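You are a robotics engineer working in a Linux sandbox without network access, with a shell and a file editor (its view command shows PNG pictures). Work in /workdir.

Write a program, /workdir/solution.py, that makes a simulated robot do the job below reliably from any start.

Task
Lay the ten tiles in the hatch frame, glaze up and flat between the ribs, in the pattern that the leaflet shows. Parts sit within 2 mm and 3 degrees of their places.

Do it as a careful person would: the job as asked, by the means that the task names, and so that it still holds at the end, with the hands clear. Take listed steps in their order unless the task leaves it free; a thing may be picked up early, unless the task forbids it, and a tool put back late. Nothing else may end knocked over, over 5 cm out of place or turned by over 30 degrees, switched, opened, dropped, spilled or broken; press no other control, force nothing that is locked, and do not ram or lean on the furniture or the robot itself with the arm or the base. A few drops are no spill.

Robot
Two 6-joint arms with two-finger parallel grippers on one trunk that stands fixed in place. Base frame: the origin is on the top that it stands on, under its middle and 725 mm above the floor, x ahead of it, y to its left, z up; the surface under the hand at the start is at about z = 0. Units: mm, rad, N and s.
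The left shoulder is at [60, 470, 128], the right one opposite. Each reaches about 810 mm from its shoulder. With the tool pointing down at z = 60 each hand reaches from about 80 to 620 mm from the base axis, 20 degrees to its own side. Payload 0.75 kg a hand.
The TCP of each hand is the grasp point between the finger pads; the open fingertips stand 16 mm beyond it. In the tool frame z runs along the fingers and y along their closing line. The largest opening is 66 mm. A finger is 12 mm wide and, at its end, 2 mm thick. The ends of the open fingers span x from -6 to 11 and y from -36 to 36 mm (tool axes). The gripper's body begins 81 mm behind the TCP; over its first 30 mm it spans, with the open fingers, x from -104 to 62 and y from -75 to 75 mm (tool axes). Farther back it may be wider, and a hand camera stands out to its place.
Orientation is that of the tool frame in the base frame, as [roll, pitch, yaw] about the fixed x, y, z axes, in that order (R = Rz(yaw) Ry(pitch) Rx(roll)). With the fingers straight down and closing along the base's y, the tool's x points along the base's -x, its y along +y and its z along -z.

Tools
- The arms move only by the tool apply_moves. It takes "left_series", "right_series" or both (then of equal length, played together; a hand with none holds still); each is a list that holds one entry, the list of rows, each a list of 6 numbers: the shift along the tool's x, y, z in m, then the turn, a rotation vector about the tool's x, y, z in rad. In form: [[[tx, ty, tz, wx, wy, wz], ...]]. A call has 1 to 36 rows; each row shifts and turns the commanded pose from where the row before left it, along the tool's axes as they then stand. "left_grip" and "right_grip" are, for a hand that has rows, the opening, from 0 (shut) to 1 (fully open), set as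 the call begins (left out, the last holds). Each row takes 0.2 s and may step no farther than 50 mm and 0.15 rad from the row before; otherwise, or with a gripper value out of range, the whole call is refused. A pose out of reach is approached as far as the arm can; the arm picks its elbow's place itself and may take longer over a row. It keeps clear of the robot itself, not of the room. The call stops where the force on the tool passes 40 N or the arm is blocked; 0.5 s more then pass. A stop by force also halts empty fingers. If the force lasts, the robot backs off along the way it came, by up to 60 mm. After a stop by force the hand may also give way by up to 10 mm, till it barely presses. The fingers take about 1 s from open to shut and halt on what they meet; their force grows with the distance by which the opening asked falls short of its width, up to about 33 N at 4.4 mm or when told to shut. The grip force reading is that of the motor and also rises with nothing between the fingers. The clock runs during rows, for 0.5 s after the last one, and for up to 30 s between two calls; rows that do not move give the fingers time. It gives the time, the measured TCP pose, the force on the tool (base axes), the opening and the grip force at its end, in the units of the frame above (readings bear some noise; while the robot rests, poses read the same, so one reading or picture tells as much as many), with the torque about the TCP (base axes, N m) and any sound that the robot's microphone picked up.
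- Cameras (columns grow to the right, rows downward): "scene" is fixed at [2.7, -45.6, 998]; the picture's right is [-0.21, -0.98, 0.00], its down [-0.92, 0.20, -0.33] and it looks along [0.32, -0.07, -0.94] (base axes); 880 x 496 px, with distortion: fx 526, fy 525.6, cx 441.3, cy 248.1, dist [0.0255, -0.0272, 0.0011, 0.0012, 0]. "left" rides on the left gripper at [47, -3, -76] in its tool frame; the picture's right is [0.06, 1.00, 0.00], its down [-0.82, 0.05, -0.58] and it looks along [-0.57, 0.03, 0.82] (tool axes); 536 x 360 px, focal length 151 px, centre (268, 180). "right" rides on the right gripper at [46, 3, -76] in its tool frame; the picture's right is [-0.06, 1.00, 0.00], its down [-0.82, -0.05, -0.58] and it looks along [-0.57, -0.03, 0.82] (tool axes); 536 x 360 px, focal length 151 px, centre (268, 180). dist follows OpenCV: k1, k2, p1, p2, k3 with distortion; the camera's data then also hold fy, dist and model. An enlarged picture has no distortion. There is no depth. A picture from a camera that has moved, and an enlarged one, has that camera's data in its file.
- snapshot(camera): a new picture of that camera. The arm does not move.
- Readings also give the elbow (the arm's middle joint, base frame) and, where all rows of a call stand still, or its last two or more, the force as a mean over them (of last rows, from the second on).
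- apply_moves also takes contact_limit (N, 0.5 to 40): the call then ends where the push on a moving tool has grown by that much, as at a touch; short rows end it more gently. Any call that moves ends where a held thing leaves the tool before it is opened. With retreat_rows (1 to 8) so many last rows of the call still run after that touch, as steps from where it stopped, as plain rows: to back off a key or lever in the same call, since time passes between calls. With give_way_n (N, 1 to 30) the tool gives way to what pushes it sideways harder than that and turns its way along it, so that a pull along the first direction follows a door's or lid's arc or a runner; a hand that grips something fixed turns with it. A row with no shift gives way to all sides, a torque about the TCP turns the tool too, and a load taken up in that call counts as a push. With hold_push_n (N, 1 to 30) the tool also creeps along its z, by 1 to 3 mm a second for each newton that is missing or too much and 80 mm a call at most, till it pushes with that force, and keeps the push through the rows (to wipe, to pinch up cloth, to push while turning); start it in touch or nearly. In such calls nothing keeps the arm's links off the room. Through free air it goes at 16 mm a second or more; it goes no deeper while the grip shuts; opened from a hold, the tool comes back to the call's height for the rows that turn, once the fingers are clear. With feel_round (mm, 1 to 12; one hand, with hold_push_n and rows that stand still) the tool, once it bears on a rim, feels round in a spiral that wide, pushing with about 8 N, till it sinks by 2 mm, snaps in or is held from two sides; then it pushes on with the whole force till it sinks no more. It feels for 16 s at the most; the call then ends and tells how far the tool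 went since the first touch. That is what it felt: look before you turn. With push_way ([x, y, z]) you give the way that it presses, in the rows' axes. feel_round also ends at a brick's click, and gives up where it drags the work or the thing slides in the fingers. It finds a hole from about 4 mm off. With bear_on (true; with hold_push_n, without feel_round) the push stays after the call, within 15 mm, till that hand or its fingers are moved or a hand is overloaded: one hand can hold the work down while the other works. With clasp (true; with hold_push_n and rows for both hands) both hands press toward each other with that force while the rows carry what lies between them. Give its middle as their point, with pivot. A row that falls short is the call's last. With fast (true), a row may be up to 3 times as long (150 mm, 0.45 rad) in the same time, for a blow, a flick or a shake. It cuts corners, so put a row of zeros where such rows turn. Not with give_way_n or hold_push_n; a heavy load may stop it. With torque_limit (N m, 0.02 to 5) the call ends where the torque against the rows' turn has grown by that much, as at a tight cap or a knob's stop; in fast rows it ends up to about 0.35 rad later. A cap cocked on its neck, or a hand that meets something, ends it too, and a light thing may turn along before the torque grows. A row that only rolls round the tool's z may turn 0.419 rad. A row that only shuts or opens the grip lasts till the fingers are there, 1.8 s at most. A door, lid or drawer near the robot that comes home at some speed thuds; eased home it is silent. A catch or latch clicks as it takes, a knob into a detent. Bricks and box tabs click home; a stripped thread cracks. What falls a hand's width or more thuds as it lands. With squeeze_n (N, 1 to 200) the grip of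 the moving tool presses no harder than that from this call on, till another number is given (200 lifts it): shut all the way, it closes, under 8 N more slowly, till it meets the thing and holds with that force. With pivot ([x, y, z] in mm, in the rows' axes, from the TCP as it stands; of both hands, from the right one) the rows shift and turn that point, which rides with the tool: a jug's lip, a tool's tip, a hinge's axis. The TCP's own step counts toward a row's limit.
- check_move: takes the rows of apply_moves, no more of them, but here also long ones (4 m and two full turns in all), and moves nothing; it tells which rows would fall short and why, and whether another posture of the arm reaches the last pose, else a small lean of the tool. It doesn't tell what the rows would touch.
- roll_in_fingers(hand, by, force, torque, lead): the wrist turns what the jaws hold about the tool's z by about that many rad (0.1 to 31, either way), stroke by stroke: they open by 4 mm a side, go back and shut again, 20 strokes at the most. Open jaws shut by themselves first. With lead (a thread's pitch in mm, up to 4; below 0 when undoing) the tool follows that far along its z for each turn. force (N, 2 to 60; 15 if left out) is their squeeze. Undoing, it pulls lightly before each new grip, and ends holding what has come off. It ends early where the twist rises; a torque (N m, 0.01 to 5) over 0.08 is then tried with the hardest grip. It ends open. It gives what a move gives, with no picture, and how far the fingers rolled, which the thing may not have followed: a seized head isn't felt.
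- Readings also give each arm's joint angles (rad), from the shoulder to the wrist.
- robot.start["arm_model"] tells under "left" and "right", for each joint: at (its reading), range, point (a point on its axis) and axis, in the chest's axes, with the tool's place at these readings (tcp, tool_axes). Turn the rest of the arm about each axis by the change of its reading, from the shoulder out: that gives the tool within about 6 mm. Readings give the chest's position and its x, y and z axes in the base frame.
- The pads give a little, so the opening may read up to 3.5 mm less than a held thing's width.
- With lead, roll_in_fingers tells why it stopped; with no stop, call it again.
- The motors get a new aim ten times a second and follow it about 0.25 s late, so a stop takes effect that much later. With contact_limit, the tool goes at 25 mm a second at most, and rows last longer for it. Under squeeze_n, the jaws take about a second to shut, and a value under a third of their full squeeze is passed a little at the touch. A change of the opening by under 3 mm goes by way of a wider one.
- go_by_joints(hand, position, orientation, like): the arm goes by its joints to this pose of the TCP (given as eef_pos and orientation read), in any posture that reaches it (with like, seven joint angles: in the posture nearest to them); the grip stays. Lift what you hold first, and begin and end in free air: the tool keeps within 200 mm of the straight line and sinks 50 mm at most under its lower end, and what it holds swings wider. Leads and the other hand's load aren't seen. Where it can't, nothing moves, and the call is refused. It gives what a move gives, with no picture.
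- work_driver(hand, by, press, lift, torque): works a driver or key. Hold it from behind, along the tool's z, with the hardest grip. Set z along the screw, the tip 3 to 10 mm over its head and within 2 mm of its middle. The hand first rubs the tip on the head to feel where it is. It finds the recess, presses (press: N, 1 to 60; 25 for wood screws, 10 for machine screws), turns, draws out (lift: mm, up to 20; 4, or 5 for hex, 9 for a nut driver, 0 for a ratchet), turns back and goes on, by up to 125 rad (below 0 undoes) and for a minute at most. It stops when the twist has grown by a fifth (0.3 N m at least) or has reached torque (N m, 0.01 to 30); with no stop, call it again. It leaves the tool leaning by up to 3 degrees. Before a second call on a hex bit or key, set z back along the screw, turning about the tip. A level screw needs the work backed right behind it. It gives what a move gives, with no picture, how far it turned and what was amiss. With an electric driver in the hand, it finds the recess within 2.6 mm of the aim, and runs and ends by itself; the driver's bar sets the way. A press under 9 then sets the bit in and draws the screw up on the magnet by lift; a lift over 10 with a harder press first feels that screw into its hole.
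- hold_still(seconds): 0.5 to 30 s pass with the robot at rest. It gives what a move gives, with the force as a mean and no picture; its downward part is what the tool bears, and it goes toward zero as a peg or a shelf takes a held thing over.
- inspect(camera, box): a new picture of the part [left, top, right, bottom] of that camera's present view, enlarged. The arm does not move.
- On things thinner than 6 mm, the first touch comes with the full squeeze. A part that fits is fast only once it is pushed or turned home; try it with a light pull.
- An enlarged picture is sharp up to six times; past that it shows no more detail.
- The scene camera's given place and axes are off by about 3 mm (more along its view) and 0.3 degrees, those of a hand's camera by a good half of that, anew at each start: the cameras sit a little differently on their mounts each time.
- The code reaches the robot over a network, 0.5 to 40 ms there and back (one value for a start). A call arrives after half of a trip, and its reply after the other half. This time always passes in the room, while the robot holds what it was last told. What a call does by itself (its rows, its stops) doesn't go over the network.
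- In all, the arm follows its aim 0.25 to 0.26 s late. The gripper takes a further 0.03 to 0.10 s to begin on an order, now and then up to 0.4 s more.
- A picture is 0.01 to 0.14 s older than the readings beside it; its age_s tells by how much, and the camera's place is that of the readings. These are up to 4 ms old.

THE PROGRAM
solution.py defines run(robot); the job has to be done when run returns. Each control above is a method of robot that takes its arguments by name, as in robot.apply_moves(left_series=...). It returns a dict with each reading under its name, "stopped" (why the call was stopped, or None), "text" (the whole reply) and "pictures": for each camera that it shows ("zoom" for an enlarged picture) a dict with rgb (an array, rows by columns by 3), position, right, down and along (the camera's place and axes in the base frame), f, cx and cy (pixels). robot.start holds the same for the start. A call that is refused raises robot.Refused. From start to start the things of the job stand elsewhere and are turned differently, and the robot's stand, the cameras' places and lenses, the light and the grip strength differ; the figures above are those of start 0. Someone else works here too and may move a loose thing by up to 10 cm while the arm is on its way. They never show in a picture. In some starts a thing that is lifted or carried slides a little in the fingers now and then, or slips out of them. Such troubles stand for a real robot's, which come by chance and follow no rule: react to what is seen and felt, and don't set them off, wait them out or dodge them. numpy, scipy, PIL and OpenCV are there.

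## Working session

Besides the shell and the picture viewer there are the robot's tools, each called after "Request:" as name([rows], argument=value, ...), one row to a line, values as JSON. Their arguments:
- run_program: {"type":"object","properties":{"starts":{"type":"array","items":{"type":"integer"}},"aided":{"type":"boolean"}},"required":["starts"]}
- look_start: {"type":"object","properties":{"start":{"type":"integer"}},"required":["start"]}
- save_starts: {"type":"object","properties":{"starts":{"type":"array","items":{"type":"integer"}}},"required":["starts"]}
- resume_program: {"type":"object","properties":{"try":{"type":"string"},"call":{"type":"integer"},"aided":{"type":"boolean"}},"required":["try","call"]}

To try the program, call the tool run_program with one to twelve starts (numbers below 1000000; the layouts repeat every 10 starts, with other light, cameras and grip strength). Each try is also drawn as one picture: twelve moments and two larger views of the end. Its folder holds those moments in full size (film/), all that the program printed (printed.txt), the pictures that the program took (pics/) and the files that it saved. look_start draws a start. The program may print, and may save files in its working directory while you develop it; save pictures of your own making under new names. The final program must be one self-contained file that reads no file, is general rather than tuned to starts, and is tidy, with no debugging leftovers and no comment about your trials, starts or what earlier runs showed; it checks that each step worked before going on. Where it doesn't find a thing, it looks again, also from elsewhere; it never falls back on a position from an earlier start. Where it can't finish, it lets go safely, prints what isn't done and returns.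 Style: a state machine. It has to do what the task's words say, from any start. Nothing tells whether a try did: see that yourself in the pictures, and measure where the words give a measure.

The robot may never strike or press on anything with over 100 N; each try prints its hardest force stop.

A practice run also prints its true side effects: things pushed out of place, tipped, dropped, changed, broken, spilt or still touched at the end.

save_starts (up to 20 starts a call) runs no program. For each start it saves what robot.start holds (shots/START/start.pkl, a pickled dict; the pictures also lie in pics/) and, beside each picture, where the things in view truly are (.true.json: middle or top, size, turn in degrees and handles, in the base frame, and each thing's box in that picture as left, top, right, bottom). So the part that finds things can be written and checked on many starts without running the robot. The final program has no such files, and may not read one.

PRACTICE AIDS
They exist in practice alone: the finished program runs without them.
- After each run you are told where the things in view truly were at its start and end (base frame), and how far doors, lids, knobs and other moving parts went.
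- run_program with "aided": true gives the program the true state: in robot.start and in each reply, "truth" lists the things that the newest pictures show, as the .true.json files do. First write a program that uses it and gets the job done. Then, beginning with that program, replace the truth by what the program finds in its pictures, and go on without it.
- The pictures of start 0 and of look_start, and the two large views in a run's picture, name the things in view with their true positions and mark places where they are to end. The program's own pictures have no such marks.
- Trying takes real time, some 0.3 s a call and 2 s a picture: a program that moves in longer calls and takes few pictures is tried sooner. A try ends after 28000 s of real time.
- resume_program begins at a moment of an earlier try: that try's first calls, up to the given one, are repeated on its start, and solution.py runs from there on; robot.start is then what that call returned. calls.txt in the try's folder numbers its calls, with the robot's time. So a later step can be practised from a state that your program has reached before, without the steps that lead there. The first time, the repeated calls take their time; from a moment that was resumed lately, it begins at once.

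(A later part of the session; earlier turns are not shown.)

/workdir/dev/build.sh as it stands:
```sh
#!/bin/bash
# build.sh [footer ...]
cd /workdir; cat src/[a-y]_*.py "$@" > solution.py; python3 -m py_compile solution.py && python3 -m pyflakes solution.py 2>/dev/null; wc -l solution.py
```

View /workdir/v/a.png

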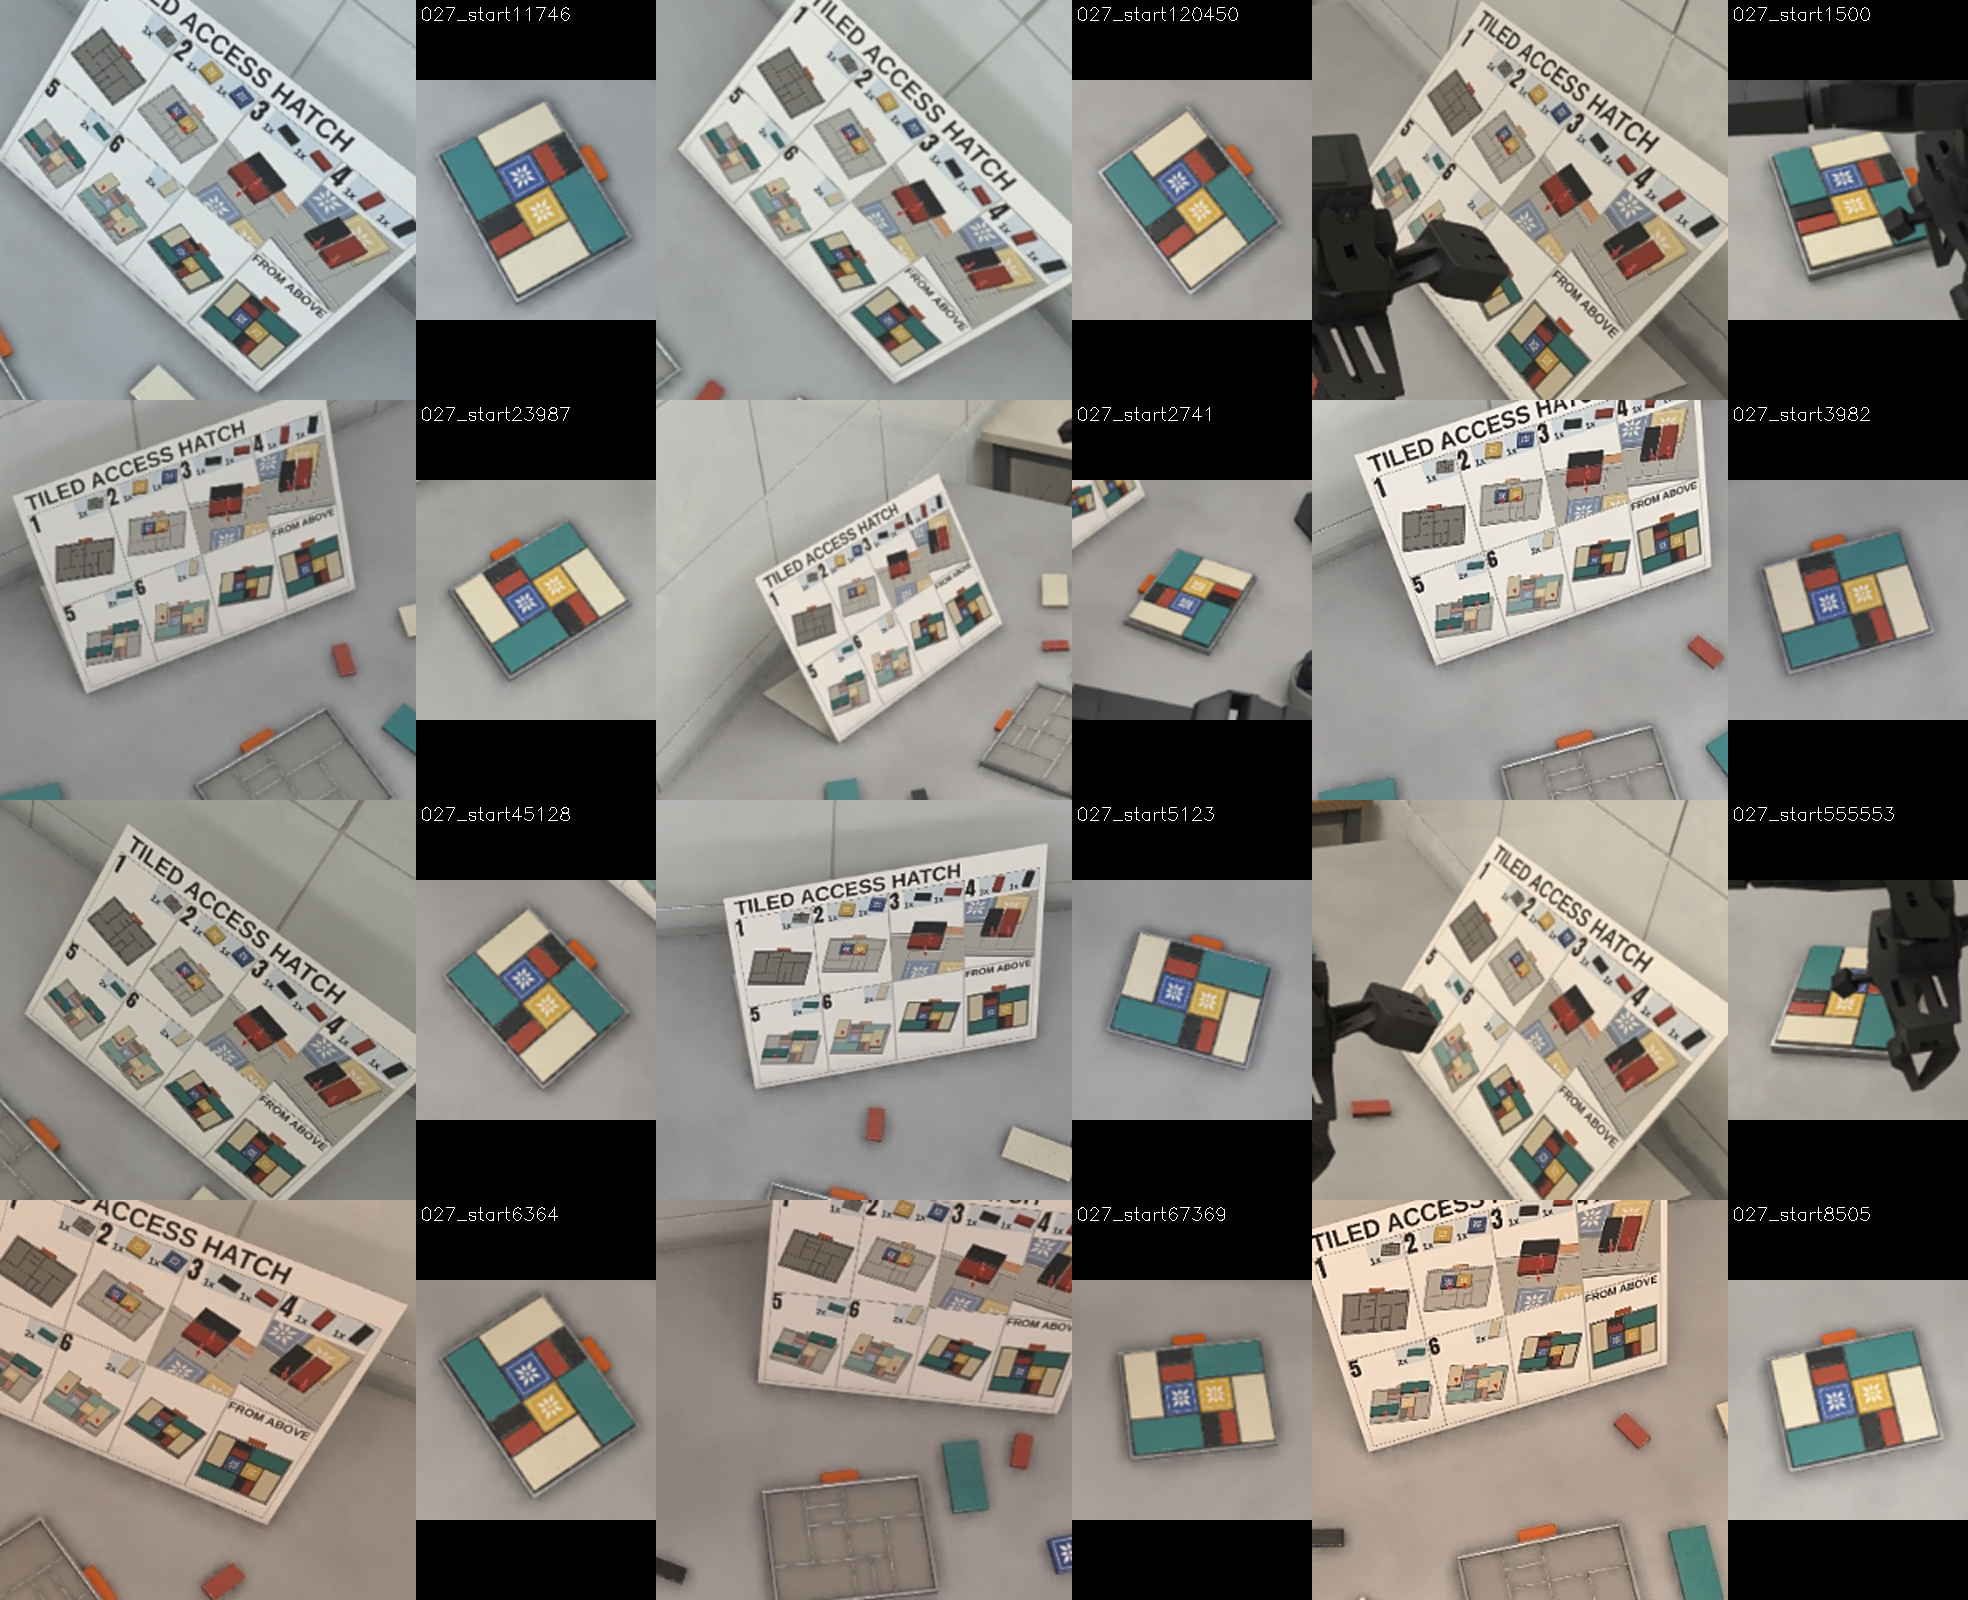

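```bash
cd /workdir && tail -130 runs/027_start1500/calls.txt | cut -c1-110 | awk '{printf "%s | ", $0; if (NR%2==0) print ""}'; ls runs/027_start1500/pics | tail -12
```

```text
410 648.8 s apply_moves | 411 648.8 s inspect | 
412 650.8 s apply_moves | 413 650.9 s inspect | 
414 652.0 s apply_moves | 415 652.0 s inspect | 
416 653.6 s apply_moves | 417 653.6 s inspect | 
418 654.8 s apply_moves | 419 654.8 s inspect | 
420 657.2 s apply_moves | 421 658.7 s apply_moves | 
422 664.5 s apply_moves | 423 670.2 s apply_moves | 
424 670.2 s inspect | 425 672.1 s apply_moves | 
426 672.1 s inspect | 427 673.8 s apply_moves | 
428 673.8 s inspect | 429 675.3 s apply_moves | 
430 676.5 s apply_moves | 431 677.6 s apply_moves | 
432 678.7 s apply_moves | 433 678.7 s inspect | 
434 680.1 s apply_moves | 435 681.2 s apply_moves | 
436 681.3 s inspect | 437 682.7 s apply_moves | 
438 684.0 s apply_moves | 439 687.1 s apply_moves | 
440 687.1 s inspect | 441 689.7 s apply_moves | 
442 689.7 s inspect | 443 691.8 s apply_moves | 
444 691.9 s inspect | 445 693.4 s apply_moves | 
446 693.4 s inspect | 447 695.9 s apply_moves | 
448 696.0 s inspect | 449 698.4 s apply_moves | 
450 698.4 s inspect | 451 700.7 s apply_moves | 
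452 700.7 s inspect | 453 703.2 s apply_moves | 
454 703.2 s inspect | 455 705.3 s apply_moves | 
456 705.3 s inspect | 457 707.9 s apply_moves | 
458 707.9 s inspect | 459 710.5 s apply_moves | 
460 710.5 s inspect | 461 712.7 s apply_moves | 
462 714.0 s apply_moves | 463 718.9 s apply_moves | 
464 720.2 s apply_moves | 465 721.4 s apply_moves | 
466 723.1 s apply_moves | 467 723.1 s inspect | 
468 725.7 s apply_moves | 469 725.7 s inspect | 
470 728.4 s apply_moves | 471 728.4 s inspect | 
472 732.0 s apply_moves | 473 732.0 s inspect | 
474 734.6 s apply_moves | 475 734.6 s inspect | 
476 738.1 s apply_moves | 477 738.1 s inspect | 
478 739.7 s apply_moves | 479 739.7 s inspect | 
480 742.2 s apply_moves | 481 742.2 s inspect | 
482 744.4 s apply_moves | 483 744.4 s inspect | 
484 745.9 s apply_moves | 485 745.9 s inspect | 
486 748.4 s apply_moves | 487 748.4 s inspect | 
488 750.6 s apply_moves | 489 752.2 s apply_moves | 
490 757.1 s apply_moves | 491 758.5 s apply_moves | 
492 759.6 s apply_moves | 493 761.3 s apply_moves | 
494 761.3 s inspect | 495 763.8 s apply_moves | 
496 763.8 s inspect | 497 765.8 s apply_moves | 
498 767.3 s apply_moves | 499 772.2 s apply_moves | 
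500 773.6 s apply_moves | 501 774.7 s apply_moves | 
502 776.4 s apply_moves | 503 776.4 s inspect | 
504 778.9 s apply_moves | 505 778.9 s inspect | 
506 781.1 s apply_moves | 507 782.5 s apply_moves | 
508 787.4 s apply_moves | 509 788.7 s apply_moves | 
510 789.8 s apply_moves | 511 791.6 s apply_moves | 
512 791.6 s inspect | 513 794.1 s apply_moves | 
514 794.1 s inspect | 515 796.7 s apply_moves | 
516 796.7 s inspect | 517 801.0 s apply_moves | 
518 801.0 s inspect | 519 803.5 s apply_moves | 
520 803.5 s inspect | 521 806.5 s apply_moves | 
522 806.6 s inspect | 523 809.9 s apply_moves | 
524 809.9 s inspect | 525 812.2 s apply_moves | 
526 812.2 s inspect | 527 814.1 s apply_moves | 
528 814.1 s inspect | 529 815.7 s apply_moves | 
530 815.7 s inspect | 531 818.5 s apply_moves | 
532 818.5 s inspect | 533 822.5 s apply_moves | 
534 822.5 s inspect | 535 823.9 s apply_moves | 
536 823.9 s inspect | 537 826.4 s apply_moves | 
538 826.4 s inspect | 539 832.9 s apply_moves | 
576_zoom.json
576_zoom.png
578_zoom.json
578_zoom.png
580_zoom.json
580_zoom.png
582_zoom.json
582_zoom.png
584_zoom.json
584_zoom.png
586_zoom.json
586_zoom.png
```

```bash
cd /workdir && cp solution.py /tmp/clean.py && dev/build.sh dev/foot.py && cat dev/story.py | head -50
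```

```text
2053 solution.py
import sys,re
# story.py run...: one short token per state, one line per slot
for run in sys.argv[1:]:
    L=open(f'/workdir/runs/{run}/log.txt').read().split('\n'); print('==',run,end=''); slot=None; ver='-'; looks=0
    for l in L:
        m=re.match(r' *(\d+) +(\d+) +(.*)',l)
        if not m:
            if l.strip(): print('\n',l[:200],end='')
            continue
        c,t,x=m.groups(); w=x.split()[0] if x.split() else ''
        if w=='APPROACH':
            s=re.search(r"colour='(\w+)', x=(-?\d+), y=(-?\d+), yaw=[\d.]+\) (\w)",x)
            if s.groups()[:3]!=slot: slot=s.groups()[:3]; print('\n%s %ss %s(%s,%s):'%(c,t,*slot),end='')
            print(' A%s%s%s'%(s[4],'^' if 'back>' in x else '',re.search(r'width (\d+)',x)[1] if slot[0] in('red','black') else ''),end='')
        elif w=='REVISITED': print(' %s%s'%(x.split()[1][:3],x.split()[4][0]),end='')
        elif w=='verdict': v=x.split(); ver=('' if v[1]=='2' else 'n'+v[1]+' ')+v[2]+'/'+v[4]
        elif w=='CHECK':
            if looks: print('(%d)'%looks,end=''); looks=0
        elif w=='offset': looks+=1
        elif w=='BLOCKED': print(' blocked@'+c,end='')
        elif w in('TRUE','rubs'):
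            m=re.search(r'tilt (\d+) z \[(-?\d+).0, (\d+)',x); print(' [%s%s%s]'%(ver,'' if not m or m.groups()==('0','8','18') else ' RIDE%s/%s'%(m[1],m[3]),'' if 'SEATED' in x else '?'),end='')
        elif w=='STOPPED': print(' STOP@%s:%s'%(c,'slip' if 'left the tool' in x else re.search(r'\d+ N',x)[0] if ' N' in x else x[20:70]),end='')
        elif w in('SET_DOWN','CARRY_OVER','LAY','SEEK_TILE','SEEK_FRAME','SURVEY','RECOVER','RUB_IN','GRASP','REVIEW','BIAS','SET_BACK','TURN_OVER','TOPPLE','SPOIL','LET_GO'):
            if looks: print('(%d)'%looks,end=''); looks=0
            if w=='REVIEW': print('\n%s %ss'%(c,t),end='')
            print(' '+{'SET_DOWN':'down','CARRY_OVER':'c','LAY':'lay','GRASP':'g','RUB_IN':'rub','BIAS':'*'}.get(w,w.lower()+'@'+c),end='')
        elif w=='real': print('\n',c,t,x)
```

Request:
run_program(starts=[1500,120450,8505,2741,5123,555553], aided=true)

```text
start 1500: the program ran to its end; ended at 884 s after 554 calls; force stops 0; side effects: none; picture: runs/028_start1500/film.png
truly, at the start (base frame, mm): hatch frame middle [294.0, -190.0, 7.0], turned -88.0 degrees; long tile middle [260.0, -356.0, 5.0], turned 5.0 degrees; long tile middle [522.0, 86.0, 5.0], turned -60.0 degrees; long tile middle [469.0, -467.0, 5.0], turned -67.0 degrees; long tile middle [266.0, -13.0, 5.0], turned 25.0 degrees; square tile middle [211.0, -460.0, 5.0], turned -70.0 degrees; square tile middle [287.0, 184.0, 5.0], turned -63.0 degrees; narrow tile middle [351.0, 94.0, 5.0], turned -97.0 degrees; narrow tile middle [375.0, -346.0, 5.0], turned 15.0 degrees; narrow tile middle [181.0, 125.0, 5.0], turned 17.0 degrees; narrow tile middle [380.0, -445.0, 5.0], turned -12.0 degrees; leaflet middle [667.0, -254.0, 133.0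], turned -86.0 degrees
truly, at the end (base frame, mm): hatch frame middle [294.0, -189.0, 7.0], turned -88.0 degrees; long tile middle [339.0, -240.0, 13.0], turned -88.0 degrees; long tile middle [232.0, -139.0, 13.0], turned 92.0 degrees; long tile middle [261.0, -268.0, 13.0], turned -178.0 degrees; long tile middle [309.0, -110.0, 13.0], turned 1.0 degrees; square tile middle [285.0, -163.0, 13.0], turned 2.0 degrees; square tile middle [285.0, -215.0, 13.0], turned -179.0 degrees; narrow tile middle [234.0, -204.0, 13.0], turned 2.0 degrees; narrow tile middle [324.0, -162.0, 13.0], turned -88.0 degrees; narrow tile middle [234.0, -229.0, 13.0], turned -178.0 degrees; narrow tile middle [350.0, -162.0, 13.0], turned -89.0 degrees
grasp was interrupted: stopped in row 3 (right hand): the held thing left the tool; the commanded pose is now the measured one
grasp was interrupted: stopped in row 3 (right hand): the held thing left the tool; the commanded pose is now the measured one
grasp was interrupted: stopped in row 3 (right hand): the held thing left the tool; the commanded pose is now the measured one
All ten tiles are laid.

start 120450: the program ran to its end; ended at 854 s after 568 calls; force stops 0; side effects: none; picture: runs/028_start120450/film.png
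truly, at the start (base frame, mm): hatch frame middle [294.0, -190.0, 7.0], turned -88.0 degrees; long tile middle [260.0, -356.0, 5.0], turned 5.0 degrees; long tile middle [522.0, 86.0, 5.0], turned -60.0 degrees; long tile middle [469.0, -467.0, 5.0], turned -67.0 degrees; long tile middle [266.0, -13.0, 5.0], turned 25.0 degrees; square tile middle [211.0, -460.0, 5.0], turned -70.0 degrees; square tile middle [287.0, 184.0, 5.0], turned -63.0 degrees; narrow tile middle [351.0, 94.0, 5.0], turned -97.0 degrees; narrow tile middle [375.0, -346.0, 5.0], turned 15.0 degrees; narrow tile middle [181.0, 125.0, 5.0], turned 17.0 degrees; narrow tile middle [380.0, -445.0, 5.0], turned -12.0 degrees; leaflet middle [667.0, -254.0, 133.0], turned -86.0 degrees
truly, at the end (base frame, mm): hatch frame middle [293.0, -192.0, 7.0], turned -88.0 degrees; long tile middle [339.0, -242.0, 13.0], turned -88.0 degrees; long tile middle [231.0, -142.0, 13.0], turned 92.0 degrees; long tile middle [261.0, -271.0, 13.0], turned -178.0 degrees; long tile middle [309.0, -113.0, 13.0], turned 2.0 degrees; square tile middle [284.0, -167.0, 13.0], turned -88.0 degrees; square tile middle [285.0, -218.0, 13.0], turned -88.0 degrees; narrow tile middle [233.0, -207.0, 13.0], turned 2.0 degrees; narrow tile middle [323.0, -166.0, 13.0], turned -88.0 degrees; narrow tile middle [234.0, -232.0, 13.0], turned -178.0 degrees; narrow tile middle [349.0, -164.0, 13.0], turned -88.0 degrees
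grasp was interrupted: a pose was out of reach
set_down was interrupted: stopped in row 4 (left hand): the held thing left the tool; the commanded pose is now the measured one
Not done: no tile was seen seated for black at (13, -52)

start 8505: the program ran to its end; ended at 770 s after 525 calls; force stops 0; side effects: none; picture: runs/028_start8505/film.png
truly, at the start (base frame, mm): hatch frame middle [305.0, -189.0, 7.0], turned -94.0 degrees; long tile middle [289.0, -378.0, 5.0], turned -5.0 degrees; long tile middle [423.0, 185.0, 5.0], turned -53.0 degrees; long tile middle [467.0, -527.0, 5.0], turned -90.0 degrees; long tile middle [314.0, 40.0, 5.0], turned 28.0 degrees; square tile middle [214.0, -488.0, 5.0], turned -49.0 degrees; square tile middle [291.0, 139.0, 5.0], turned -83.0 degrees; narrow tile middle [459.0, 70.0, 5.0], turned -105.0 degrees; narrow tile middle [489.0, -358.0, 5.0], turned 26.0 degrees; narrow tile middle [290.0, 257.0, 5.0], turned -26.0 degrees; narrow tile middle [283.0, -560.0, 5.0], turned -8.0 degrees; leaflet middle [659.0, -221.0, 133.0], turned -89.0 degrees
truly, at the end (base frame, mm): hatch frame middle [305.0, -189.0, 7.0], turned -94.0 degrees; long tile middle [344.0, -244.0, 13.0], turned -94.0 degrees; long tile middle [249.0, -133.0, 13.0], turned -94.0 degrees; long tile middle [265.0, -265.0, 13.0], turned 176.0 degrees; long tile middle [328.0, -113.0, 13.0], turned -4.0 degrees; square tile middle [298.0, -163.0, 13.0], turned -94.0 degrees; square tile middle [294.0, -215.0, 13.0], turned -94.0 degrees; narrow tile middle [244.0, -197.0, 13.0], turned -4.0 degrees; narrow tile middle [242.0, -224.0, 13.0], turned -4.0 degrees; narrow tile middle [337.0, -166.0, 13.0], turned -94.0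 degrees; narrow tile middle [364.0, -168.0, 13.0], turned 86.0 degrees
grasp was interrupted: a pose was out of reach
Not done: no tile was seen seated for black at (13, -52)

start 2741: the program ran to its end; ended at 908 s after 560 calls; force stops 0; side effects: none; picture: runs/028_start2741/film.png
truly, at the start (base frame, mm): hatch frame middle [279.0, -131.0, 7.0], turned -94.0 degrees; long tile middle [244.0, -306.0, 5.0], turned -14.0 degrees; long tile middle [521.0, 135.0, 5.0], turned -57.0 degrees; long tile middle [413.0, -519.0, 5.0], turned -69.0 degrees; long tile middle [183.0, 68.0, 5.0], turned -5.0 degrees; square tile middle [320.0, -490.0, 5.0], turned -75.0 degrees; square tile middle [334.0, 123.0, 5.0], turned -95.0 degrees; narrow tile middle [412.0, 84.0, 5.0], turned -52.0 degrees; narrow tile middle [352.0, -360.0, 5.0], turned 25.0 degrees; narrow tile middle [208.0, 192.0, 5.0], turned -1.0 degrees; narrow tile middle [266.0, -559.0, 5.0], turned 33.0 degrees; leaflet middle [623.0, -213.0, 133.0], turned -108.0 degrees
truly, at the end (base frame, mm): hatch frame middle [280.0, -131.0, 7.0], turned -94.0 degrees; long tile middle [320.0, -186.0, 13.0], turned -94.0 degrees; long tile middle [223.0, -75.0, 13.0], turned -94.0 degrees; long tile middle [239.0, -206.0, 13.0], turned -4.0 degrees; long tile middle [303.0, -54.0, 13.0], turned -4.0 degrees; square tile middle [272.0, -105.0, 13.0], turned -4.0 degrees; square tile middle [268.0, -156.0, 13.0], turned -94.0 degrees; narrow tile middle [218.0, -139.0, 13.0], turned -5.0 degrees; narrow tile middle [313.0, -107.0, 13.0], turned 86.0 degrees; narrow tile middle [216.0, -165.0, 13.0], turned 175.0 degrees; narrow tile middle [338.0, -109.0, 13.0], turned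 86.0 degrees
lay was interrupted: stopped in row 5 (right hand): the held thing left the tool; the commanded pose is now the measured one
carry_over was interrupted: stopped in row 13 (right hand): the held thing left the tool; the commanded pose is now the measured one
All ten tiles are laid.

start 5123: the program ran to its end; ended at 774 s after 511 calls; force stops 0; side effects: none; picture: runs/028_start5123/film.png
truly, at the start (base frame, mm): hatch frame middle [289.0, -176.0, 7.0], turned -110.0 degrees; long tile middle [193.0, -386.0, 5.0], turned 12.0 degrees; long tile middle [473.0, 170.0, 5.0], turned -91.0 degrees; long tile middle [409.0, -482.0, 5.0], turned -116.0 degrees; long tile middle [175.0, 59.0, 5.0], turned 7.0 degrees; square tile middle [297.0, -396.0, 5.0], turned -54.0 degrees; square tile middle [383.0, 164.0, 5.0], turned -82.0 degrees; narrow tile middle [351.0, 34.0, 5.0], turned -53.0 degrees; narrow tile middle [472.0, -252.0, 5.0], turned -10.0 degrees; narrow tile middle [388.0, 274.0, 5.0], turned -24.0 degrees; narrow tile middle [373.0, -588.0, 5.0], turned 11.0 degrees; leaflet middle [660.0, -281.0, 133.0], turned -83.0 degrees
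truly, at the end (base frame, mm): hatch frame middle [289.0, -176.0, 7.0], turned -110.0 degrees; long tile middle [312.0, -240.0, 13.0], turned -110.0 degrees; long tile middle [250.0, -107.0, 13.0], turned -110.0 degrees; long tile middle [331.0, -109.0, 13.0], turned 160.0 degrees; long tile middle [230.0, -237.0, 13.0], turned 161.0 degrees; square tile middle [289.0, -149.0, 13.0], turned -20.0 degrees; square tile middle [272.0, -198.0, 13.0], turned -20.0 degrees; narrow tile middle [228.0, -167.0, 13.0], turned -20.0 degrees; narrow tile middle [219.0, -192.0, 13.0], turned -20.0 degrees; narrow tile middle [326.0, -162.0, 13.0], turned -110.0 degrees; narrow tile middle [351.0, -170.0, 13.0], turned 70.0 degrees; leaflet middle [660.0, -281.0, 133.0], turned -83.0 degrees
carry_over was interrupted: stopped in row 10 (right hand): the held thing left the tool; the commanded pose is now the measured one
All ten tiles are laid.

start 555553: the program ran to its end; ended at 815 s after 483 calls; force stops 0; side effects: none; picture: runs/028_start555553/film.png
truly, at the start (base frame, mm): hatch frame middle [289.0, -176.0, 7.0], turned -110.0 degrees; long tile middle [193.0, -386.0, 5.0], turned 12.0 degrees; long tile middle [473.0, 170.0, 5.0], turned -91.0 degrees; long tile middle [409.0, -482.0, 5.0], turned -116.0 degrees; long tile middle [175.0, 59.0, 5.0], turned 7.0 degrees; square tile middle [297.0, -396.0, 5.0], turned -54.0 degrees; square tile middle [383.0, 164.0, 5.0], turned -82.0 degrees; narrow tile middle [351.0, 34.0, 5.0], turned -53.0 degrees; narrow tile middle [472.0, -252.0, 5.0], turned -10.0 degrees; narrow tile middle [388.0, 274.0, 5.0], turned -24.0 degrees; narrow tile middle [373.0, -588.0, 5.0], turned 11.0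 degrees; leaflet middle [660.0, -281.0, 133.0], turned -83.0 degrees
truly, at the end (base frame, mm): hatch frame middle [307.0, -102.0, 7.0], turned -111.0 degrees; long tile middle [269.0, -32.0, 13.0], turned 69.0 degrees; long tile middle [329.0, -165.0, 13.0], turned 69.0 degrees; long tile middle [352.0, -35.0, 13.0], turned 159.0 degrees; long tile middle [247.0, -161.0, 13.0], turned 159.0 degrees; square tile middle [308.0, -75.0, 13.0], turned -21.0 degrees; square tile middle [290.0, -123.0, 13.0], turned -21.0 degrees; narrow tile middle [246.0, -92.0, 13.0], turned -21.0 degrees; narrow tile middle [237.0, -116.0, 13.0], turned -21.0 degrees; narrow tile middle [345.0, -88.0, 13.0], turned 69.0 degrees; narrow tile middle [370.0, -97.0, 13.0], turned 69.0 degrees; leaflet middle [660.0, -281.0, 133.0], turned -83.0 degrees
All ten tiles are laid.
```

```bash
cd /workdir && cp dev/sol_027.py solution.py && python3 dev/story.py 028_start1500 028_start120450 028_start8505 028_start555553 028_start2741 028_start5123 | cut -c1-520
```

```text
== 028_start1500 survey@0
26 92s yellow(26,0): Al g down Ar g blocked@52 STOP@54:slip recover@54 seek_tile@57 Ar g blocked@68 STOP@70:slip recover@70 seek_tile@73 Ar g blocked@84 STOP@86:slip recover@86 seek_tile@89 Ar g c lay(3) [0.4/-0.2]
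121 253s blue(-26,0): Ar g c lay(3) [0.7/-0.1]
149 285s black(-26,65): Ar49 g c lay(3) [0.7/-0.0?] rub [0.2/0.7]
189 338s red(-26,39): Ar49 g c lay(3) [n1 0.8/0.3?] Ar49(3) rub [0.5/0.4]
225 395s red(39,-52): Al49 g down Ar23 g c lay(4) [0.6/0.4]
284 479s black(13,-52): Al23 g down Ar49 g c lay(3) [0.7/1.8?] rub [0.6/1.4]
338 561s teal(52,52): Ar g c lay(4) [0.6/0.6]
370 603s teal(-52,-52): Al g down Ar g c lay(4) [0.5/0.4]
420 677s cream(-78,26): Ar g c lay(2) [n1 1.0/-0.4?] Ar(3) rub [n1 0.9/0.4?] Ar(3) rub [0.4/1.0]
469 757s cream(78,-26): Ar g c lay(2) [0.9/0.2]
493 800s review@493 yelr [0.4/0.2] blur [0.5/-0.1] blar [0.9/2.2] redr [0.6/0.7] redr [0.4/0.5] blar [1.3/1.0] tear [0.7/-0.5] tear [0.9/0.4] crer [0.4/0.3] crer [0.7/0.1]
553 878s review@553
 554 884 real 1295 cpu 99
== 028_start120450 survey@0
11 34s yellow(26,0): Al g down Ar g c lay(3) [0.3/-0.2]
58 100s blue(-26,0): Ar g recover@63 survey@66 Ar g blocked@83 Ar g down Ar g c lay(4) [0.1/-0.1]
134 198s black(-26,65): Ar49 g c lay(3) [0.9/1.5?] rub [0.9/1.5]
167 247s red(-26,39): Ar49 g c lay(3) [0.6/0.6]
192 285s red(39,-52): Al49 g down Ar23 g c lay recover@224 set_back@227 c lay(5) [0.6/0.2]
252 375s black(13,-52): Al23 g down STOP@267:slip recover@267 seek_tile@270 Ar49 g c lay(4) [0.5/1.6?] rub [1.4/3.9?] rub [0.6/1.6]
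321 490s teal(52,52): Ar g c lay(5) [1.7/1.0?] rub [1.1/0.7]
370 557s teal(-52,-52): Al g down Ar g c lay(4) [0.7/0.2]
422 638s cream(-78,26): Ar g c lay(4) [1.1/-0.2]
451 671s cream(78,-26): Ar g c lay(4) [0.8/0.2]
479 718s review@479 yelr [0.5/0.1] blur [0.8/0.2] blar [0.5/1.0] redr [0.9/0.5] redr [0.8/0.4] blar [2.9/3.2?] rub [2.6/3.0?] rub [2.9/2.9?] rub [2.2/2.4?] tear [0.6/-0.2] tear [0.8/0.5] crer [0.6/1.1] crer [0.4/0.4]
567 847s review@567
 568 854 real 1286 cpu 88
== 028_start8505 survey@0
11 33s yellow(26,0): Al g down Ar g c lay(2) [0.4/-0.1]
58 99s blue(-26,0): Ar g recover@65 survey@68 Ar g down Ar g c lay(3) [0.2/-0.1]
124 184s black(-26,65): Ar49 g c lay(3) [0.1/1.4?] rub [0.2/0.4]
158 243s red(-26,39): Al23 g down Ar49 g c lay(4) [0.6/0.4]
205 305s red(39,-52): Ar49 g c lay(2) [0.3/0.4]
231 343s black(13,-52): Al23 g down Ar49 g c lay(3) [1.3/3.6?] rub [1.4/3.1?] rub [0.4/1.1]
295 440s teal(52,52): Ar g c lay(4) [0.3/0.6]
327 483s teal(-52,-52): Al g down Ar g c lay(4) [0.3/0.1]
375 548s cream(-78,26): Ar g c lay(3) [0.7/-0.1]
403 582s cream(78,-26): Ar g c lay(3) [0.1/0.5]
431 627s review@431 yelr [0.6/0.1] blur [0.4/0.1] blar [0.7/0.8] redr [0.9/0.2] redr [0.4/0.6] blar [1.7/4.2?] rub [n1 1.2/5.6?] tear [0.7/-0.1] tear [0.7/0.5] crer [0.3/0.2] crer [0.2/0.1]
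504 725s black(13,-52): Ar23(3) rub [1.3/3.5?] rub [n1 1.4/4.4?]
524 766s review@524
 525 770 real 1172 cpu 86
== 028_start555553 survey@0
23 84s yellow(26,0): Al g down Ar g c seek_frame@59 set_back@77 c seek_frame@80 set_back@90 c lay(2) [0.3/-0.1]
103 247s blue(-26,0): Ar g c lay(3) [0.5/-0.2]
131 280s black(-26,65): Ar49 g c lay(2) [0.3/0.3?] rub [0.5/0.2]
162 332s red(-26,39): Al49 Al49 g down Ar49 g c lay(3) [0.6/0.6]
211 405s red(39,-52): Ar23 g c lay(3) [2.0/3.4 RIDE4/21?] rub [0.3/0.2]
251 463s black(13,-52): Ar49 g c lay(3) [0.6/1.0?] rub [0.8/1.1]
287 515s teal(52,52): Al g down Ar g c lay(4) [0.9/0.7]
330 582s teal(-52,-52): Ar g c lay(4) [0.4/0.3]
361 620s cream(-78,26): Ar g c lay(2) [0.6/0.1]
385 662s cream(78,-26): Ar g c lay(3) [1.1/3.0 RIDE2/21?] rub [0.4/0.1]
421 724s review@421 yelr [0.4/0.1] blur [0.4/0.0] blar [0.4/1.0] redr [0.7/-0.2] redr [0.1/0.3] blar [1.0/1.6] tear [0.9/-0.4] tear [0.4/-0.3] crer [0.4/0.2] crer [0.5/0.0]
481 805s review@481
 483 815 real 1184 cpu 82
== 028_start2741 survey@0
26 95s yellow(26,0): Al g down Ar g c lay(4) [0.3/-0.2]
74 160s blue(-26,0): Ar g c lay(3) [0.6/-0.1]
102 192s black(-26,65): Ar49 g c lay(3) [0.5/1.0?] rub [0.7/1.0]
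139 243s red(-26,39): Ar49 g blocked@149 c lay(4) [0.8/1.1?] rub [0.6/0.4]
181 302s red(39,-52): Al49 g down Ar23 g c lay(3) [0.5/0.6]
232 379s black(13,-52): Al49 g down Ar49 g c lay STOP@264:slip recover@264 seek_tile@267 Ar49(3) rub [1.1/4.2?] rub [n1 1.0/3.2?] Ar23(3) rub [0.4/2.5]
302 508s teal(52,52): Ar g c lay(5) [0.8/1.8?] rub [0.6/1.7?] rub [1.3/2.9?] rub [1.6/2.8?] rub [1.4/0.1]
374 614s teal(-52,-52): Al g c lay(5) [0.5/0.4]
415 685s cream(-78,26): Ar g c lay(3) [0.5/0.1]
440 716s cream(78,-26): Ar g c STOP@449:slip recover@449 seek_tile@451 Ar g c lay(3) [0.2/0.3]
478 788s review@478 yelr [0.7/0.0] blur [0.6/0.2] blar [n1 1.1/2.1] redr [0.7/0.2] redr [0.5/0.5] blar [1.5/3.7?] rub [1.1/2.5] tear [0.6/-0.1] tear [0.7/-0.0] crer [n1 0.6/0.5?] crer [0.3/0.2]
548 879s cream(-78,26): Ar(3) rub [0.5/-0.1]
559 903s review@559
 560 908 real 1277 cpu 86
== 028_start5123 survey@0
23 82s yellow(26,0): Al Al g down Ar g c lay(3) [0.6/0.0]
72 150s blue(-26,0): Ar g c lay(3) [0.2/-0.1]
100 181s black(-26,65): Ar49 g c lay(4) [0.5/0.2?] rub [0.6/0.0]
142 242s red(-26,39): Al49 g down Ar49 g c lay(4) [0.3/0.3]
188 310s red(39,-52): Ar23 g c lay(4) [0.4/0.5]
215 346s black(13,-52): Ar49 g blocked@232 Ar23 g c STOP@254:slip recover@254 seek_tile@256 Ar23 g c lay(2) [0.8/1.8?] rub [0.7/0.9]
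291 458s teal(52,52): Ar g c lay(6) [0.6/0.6]
333 516s teal(-52,-52): Al g down Ar g c lay(4) [0.3/0.7]
383 590s cream(-78,26): Ar g c lay(2) [0.2/0.3]
404 622s cream(78,-26): Ar g c lay(3) [0.4/0.0]
430 660s review@430 yelr [0.4/0.2] blur [0.4/-0.0] blar [3.7/1.5?] redr [0.6/0.1] redr [0.2/0.3] blar [n1 1.2/1.6] tear [0.7/0.2] tear [0.4/-0.2] crer [0.1/0.4] crer [0.7/-0.0]
497 740s black(-26,65): Ar23 Ar49(6) rub [1.5/0.8]
510 767s review@510
 511 774 real 1156 cpu 82
```

```bash
cd /workdir && for r in 028_start120450 028_start8505 028_start5123 028_start2741; do echo $r; grep -n "REVISITED\|verdict\|  tile \|RUB_IN\|rubbed" runs/$r/log.txt | awk -F: '{print $2 $3}' | awk '/REVISITED black/{p=1} /REVISITED (teal|red)/{p=0} p' | cut -c1-130; done
```

```text
028_start120450
 493   738    REVISITED black -26 65 right
 495   740     tile 25/31 moved [-0.1 -0.1  0.4 -1.4  2.   0.6]
 497   743     tile 21/35 moved [-0.2  0.2 -0.5  1.2  0.3  0.1]
 497   743    verdict 2 0.5 -1.1 1.0
 511   761    REVISITED black 13 -52 right
 513   763     tile 27/32 moved [-0.3  1.   2.2  9.3  1.2  0.6]
 515   766     tile 18/31 moved [ 0.5  1.3 -1.8  2.4 -0.4 -0. ]
 515   766    verdict 2 2.9 -2.1 3.2
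 515   766 RUB_IN 
 519   776       rubbed hand-target [-0.5 -2.4  3.4] force [-4.1, -5.6, 15.9]
 523   780     tile 31/33 moved [-0.8  1.5  1.2 11.9  2.8  0.6]
 525   783     tile 19/30 moved [ 0.3  0.6 -1.   0.7 -2.2 -0.8]
 525   783    verdict 2 2.6 -2.6 3.0
 525   783 RUB_IN 
 528   792       rubbed hand-target [-0.1 -3.5  3.2] force [-3.7, -3.9, 19.8]
 532   796     tile 28/33 moved [ 0.1  1.2  2.  10.2  1.1  0.6]
 534   799     tile 19/31 moved [ 0.7  1.  -1.7  2.3 -1.  -0.1]
 534   799    verdict 2 2.9 -2.1 2.9
 534   799 RUB_IN 
 537   807       rubbed hand-target [-1.7 -2.9  3.2] force [-1.3, -3.0, 15.6]
 541   812     tile 30/32 moved [-0.7  0.8  1.4  9.7  1.6  0.9]
 543   815     tile 20/30 moved [ 0.4  1.  -1.4  1.3 -1.3 -0.5]
 543   815    verdict 2 2.2 -2.2 2.4
028_start8505
 445   643    REVISITED black -26 65 right
 447   646     tile 25/29 moved [ 0.4  0.2 -0.2 -1.8  1.7  0.4]
 449   649     tile 22/37 moved [-1.3 -0.2 -0.7  0.7  1.   0.7]
 449   649    verdict 2 0.7 -2.3 0.8
 463   670    REVISITED black 13 -52 right
 465   672     tile 31/37 moved [ 0.8  1.   2.1 10.2  2.3  0.5]
 467   674     tile 18/30 moved [ 0.2  0.4 -0.4  0.7 -1.4 -0.7]
 467   674    verdict 2 1.7 -1.0 4.2
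 467   674 RUB_IN 
 470   683       rubbed hand-target [-1.1 -2.3  3. ] force [-2.5, -5.3, 15.2]
 474   687     tile 30/38 moved [ 1.1 -0.2  4.2  7.1 -0.6 -0.5]
 476   690     tile 14/31 moved [ 0.1  0.7 -0.7  0.3 -1.2 -0.8]
 476   690    verdict 1 1.2 2.2 5.6
028_start5123
 444   676    REVISITED black -26 65 right
 446   680     tile 28/31 moved [-3.5 -0.6  0.8 -2.1  1.1  0.3]
 448   683     tile 30/41 moved [-0.4 -0.1 -0.   0.1 -2.  -0.7]
 448   683    verdict 2 3.7 0.1 1.5
 464   702    REVISITED black 13 -52 right
 466   703     tile 18/36 moved [0.1 1.2 0.4 5.4 1.5 0.1]
 468   706     tile 31/34 moved [ 0.2  0.8  0.5  1.4  1.8 -1. ]
 468   706    verdict 1 1.2 -0.5 1.6
028_start2741
 492   804    REVISITED black -26 65 right
 494   806     tile 26/32 moved [0.6 1.1 1.6 2.1 0.3 0.2]
 496   809     tile 16/36 moved [-0.2  0.1 -0.2  0.2  0.6  0.2]
 496   809    verdict 1 1.1 1.0 2.1
 510   826    REVISITED black 13 -52 right
 512   828     tile 28/35 moved [-0.4  0.6  2.5  9.9  0.2 -0.2]
 514   830     tile 19/32 moved [ 0.4  0.4 -0.9 -0.1 -0.5 -0.2]
 514   830    verdict 2 1.5 -0.5 3.7
 514   830 RUB_IN 
 517   839       rubbed hand-target [ 0.3 -2.7  3.1] force [0.2, -3.6, 12.7]
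 521   843     tile 24/38 moved [-0.1  0.8  1.2  7.9  0.   0.5]
 523   846     tile 21/32 moved [ 0.1  0.2 -0.3 -0.6 -0.5 -0.3]
 523   846    verdict 2 1.1 -0.9 2.5
```

```bash
cd /workdir && awk '$1>=36 && $1<=100' runs/028_start1500/log.txt | cut -c1-230
```

```text
  36   105       drive l [-0.1 -0.1 39.4] miss [-0.6 -0.  -3.4] at [285.7 183.6  41.7] gap 48.0
  36   105 SET_DOWN hand in tile [ 1.   0.   5.4 -0.  -0.2 -0. ] gap 48.0
  37   108       drive l [ -95.1 -182.7    7.4] miss [1.2 0.4 2.3] at [191.2   1.4  51.5] gap 48.0
  38   108     tile 88/106 moved [ 0.   0.   0.4  0.  -0.1 -0.1]
  38   108     tile 86/106 moved [ 0.2  0.   0.6  0.1 -0.4 -0.1]
  39   110       drive l [ -1.1  -0.4 -38.4] miss [-0.2 -1.1  1.9] at [189.8  -0.1  15. ] gap 48.0
  40   112       drive l [  0.2   1.2 -12.9] miss [ 0.3 -2.5  9.2] at [190.3  -1.5  11.2] gap 48.0
  42   115       drive l [-0.1 -0.1 35.2] miss [ 1.9 -2.2 -0.4] at [192.2  -4.7  44.6] gap 62.9
  42   115 CHOOSE 
  43   117       drive l [-0.  -0.   8.7] miss [ 1.7 -0.6 -0.7] at [194.   -5.4  52.6] gap 62.9
  44   122       drive l [105.7 521.8 167. ] miss [-2.9 -1.5 -3.7] at [297.1 515.8 216.3] gap 62.9
  44   122 APPROACH Slot(colour='yellow', x=26, y=0, yaw=0) right <yellow> [190.   0.   0.] r=487 direct=True width 49 grip [  0.   0.   5.   0.   0. 180.] ODD [('square', [192.0, -3.0, 11.0], -88.0, 14)]
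  45   127       drive r [ -94.1  543.4 -165.5] miss [-1.8  0.1 -1.5] at [188.2  22.1  53.5] gap 66.0
  46   127     tile 97/115 moved [-0.1  1.4  2.1 -0.3 -0.2 -4.6]
  46   127     tile 96/114 moved [-0.8 -1.1  2.  -0.3 -0.2  2.8]
  46   127 GRASP  ODD [('square', [192.0, -3.0, 11.0], -88.0, 14)]
  47   129       drive r [  2.2 -23.  -32.5] miss [ 0.1 -0.4 -0.6] at [190.9  -0.9  18.4] gap 66.0
  48   129     tile 71/101 moved [ 1.  -0.5 -0.3 -0.3  0.   0.4]
  49   131       drive r [  0.2   1.6 -13.6] miss [0.7 0.1 1.5] at [191.9   0.5   6.2] gap 65.8
  50   131     tile 59/108 moved [ 3.3 -0.8  0.3 -0.3 -0.   0.3]
  51   132       drive r [-0.2  3.3 -1.2] miss [ 0.4 -0.7  1.1] at [192.3   3.1   6.2] gap 66.1
  52   133       drive r [-0.4  0.7 -1.2] miss [0.4 1.7 1.1] at [192.4   5.5   6.3] gap 66.2
  52   133      BLOCKED [-0.   3.3 -1.1  0.1  0.1  0.7] -> [-0.4 -1.7 -1.2 -1.3  0.  -0.1]
  54   136   STOPPED stopped in row 3 (right hand): the held thing left the tool; the commanded pose is now the measured one
  54   136 RECOVER 
  56   139       drive r [ 0.2 -0.1 16.4] miss [ 0.2 -0.3  0.5] at [193.9   6.8  45.6] gap 0.0
  57   142 SEEK_TILE 
  58   150       drive r [  8.4 -35.6 103.5] miss [-0.4  2.9  0.4] at [201.3 -25.  150.3] gap 66.1
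  59   150 CHOOSE 
  60   152       drive l [2.9 1.5 3.7] miss [-1.6 -0.5 -1.2] at [298.4 516.8 218.8] gap 62.9
  60   152 APPROACH Slot(colour='yellow', x=26, y=0, yaw=0) right <yellow> [182.9  -3.2   4. ] r=483 direct=True width 49 grip [  0.   0.   5.  -0.  -0. -90.] ODD [('square', [185.0, -3.0, 11.0], -89.0, 14)]
  61   159       drive r [ -18.6   44.7 -100.6] miss [0.1 1.8 2. ] at [182.9  20.6  51. ] gap 66.1
  62   159     tile 55/64 moved [ 1.8  2.2  0.4 -0.  -0.1  1.4]
  62   159     tile 97/113 moved [-1.2 -0.4 -0.  -0.  -0.2  1.4]
  62   159     tile 96/113 moved [ 1.4  2.2 -0.   0.  -0.3  1.4]
  62   159 GRASP  ODD [('square', [185.0, -3.0, 11.0], -89.0, 14)]
  63   161       drive r [  0.9 -21.  -32.2] miss [ 0.6 -0.3 -1.7] at [184.7  -0.9  17.3] gap 66.1
  64   161     tile 68/103 moved [ 0.6  0.9 -0.2 -0.1 -0.3  0.4]
  65   163       drive r [ -0.2   1.3 -12.4] miss [-0.3  0.2  1.6] at [184.4   0.4   6.3] gap 66.1
  66   163     tile 59/112 moved [ 0.5  0.1  0.5  0.1 -0.5  0.1]
  67   164       drive r [ 0.7  0.  -1. ] miss [-0.5  1.3  1.1] at [184.7   1.7   6.5] gap 66.1
  68   165       drive r [ 0.5 -1.3 -1.1] miss [-0.5  1.1  1.1] at [184.7   1.6   6.4] gap 66.1
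  68   165      BLOCKED [ 0.7 -0.  -1.1 -0.  -0.2  0.1] -> [ 0.5 -1.2 -1.2 -0.2 -0.2 -0.2]
  70   169   STOPPED stopped in row 3 (right hand): the held thing left the tool; the commanded pose is now the measured one
  70   169 RECOVER 
  72   172       drive r [ 0.2 -0.1 15.8] miss [-0.1 -0.7 -1.2] at [185.7   1.6  43.8] gap 0.0
  73   174 SEEK_TILE 
  74   182       drive r [  9.  -35.  105.2] miss [-0.7  0.7  2.5] at [193.4 -31.6 152.5] gap 65.8
  75   182 CHOOSE 
  76   184       drive l [1.6 0.5 1.2] miss [-0.7 -0.7 -1.1] at [299.3 516.6 218.9] gap 62.9
  76   184 APPROACH Slot(colour='yellow', x=26, y=0, yaw=0) right <yellow> [176.3  -3.3   4. ] r=481 direct=True width 49 grip [  0.   0.   5.  -0.  -0. -90.] ODD [('square', [179.0, -4.0, 11.0], -90.0, 14)]
  77   191       drive r [ -17.3   51.3 -102.7] miss [-0.2  1.1  3.2] at [176.1  19.8  52.3] gap 65.8
  78   191     tile 55/64 moved [ 2.1  1.4  0.5 -0.  -0.1  0.8]
  78   191     tile 96/113 moved [-0.8  0.4 -0.1  0.  -0.2  0.7]
  78   191     tile 97/113 moved [ 1.8  1.5 -0.1  0.  -0.2  0.7]
  78   191 GRASP  ODD [('square', [179.0, -4.0, 11.0], -90.0, 14)]
  79   193       drive r [  1.6 -21.1 -33.5] miss [-0.3 -0.1 -0.4] at [177.5  -1.6  18.5] gap 65.8
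  80   193     tile 62/101 moved [ 0.9  1.   0.  -0.  -0.3  0.4]
  81   195       drive r [  1.    1.3 -13.5] miss [-0.5 -0.2  1.8] at [178.1  -0.7   6.8] gap 65.3
  82   195     tile 52/111 moved [ 0.5 -0.1  0.3 -0.1 -0.1  0.1]
  83   196       drive r [ 1.1  0.1 -1.4] miss [1.  1.2 1.2] at [180.3   0.6   6.5] gap 65.7
  84   197       drive r [-1.  -1.2 -1.3] miss [0.1 0.1 1.2] at [179.3  -0.5   6.5] gap 65.8
  84   197      BLOCKED [ 1.1  0.1 -1.5 -0.2 -0.3  0.2] -> [-0.1 -0.1 -1.2 -0.3 -0.1 -0.1]
  86   200   STOPPED stopped in row 3 (right hand): the held thing left the tool; the commanded pose is now the measured one
  86   200 RECOVER 
  88   203       drive r [ 0.2 -0.1 16.6] miss [-0.4 -0.5 -2.3] at [179.9  -0.5  42.7] gap 0.0
  89   206 SEEK_TILE 
  90   213       drive r [  9.7 -33.9 106. ] miss [-1.3  2.1  1.4] at [187.6 -32.1 151.3] gap 66.2
  91   213 CHOOSE 
  92   215       drive l [0.7 0.7 1.1] miss [ 0.4 -0.8 -1.4] at [300.5 516.4 218.6] gap 62.9
  92   215 APPROACH Slot(colour='yellow', x=26, y=0, yaw=0) right <yellow> [167.8  -5.2   4. ] r=477 direct=True width 49 grip [  0.   0.   5.  -0.  -0. -90.] ODD [('square', [172.0, -5.0, 10.0], -91.0, 13)]
  93   223       drive r [ -20.1   49.9 -101.6] miss [1.3 0.5 2.1] at [169.2  17.3  51.2] gap 66.2
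  94   223     tile 55/64 moved [ 3.4  1.8  0.5 -0.  -0.1 -0.4]
  94   223     tile 99/113 moved [-1.  -0.7  0.3  0.  -0.2 -0.2]
  94   223     tile 99/113 moved [ 3.1  1.9  0.3  0.  -0.3 -0.2]
  94   223 GRASP  ODD [('square', [172.0, -5.0, 10.0], -91.0, 13)]
  95   225       drive r [  1.3 -20.  -32. ] miss [-0.2  2.3  0.9] at [170.3  -0.6  20. ] gap 66.2
  96   225     tile 66/103 moved [ 0.4  0.7  0.3 -0.1 -0.4  1.1]
  97   226       drive r [ 0.6 -1.6  0.1] miss [-0.5  1.5 -0.1] at [170.3  -0.7  20. ] gap 66.2
  98   228       drive r [ 0.5 -1.5  0.1] miss [ 0.7 -0.5  0.1] at [171.5  -2.7  20.1] gap 66.2
  98   228      settle [ 0.5 -1.6 -0.5 -0.3 -0.4  1.1] -> [-0.7  0.5 -0.6  0.3 -0.1 -0. ]
  99   228     tile 68/101 moved [-0.1 -0.   0.1 -0.1 -0.4  0.3]
 100   230       drive r [ -1.    0.7 -14.4] miss [-0.3 -2.3  1.1] at [170.2  -4.6   6.7] gap 66.2
```

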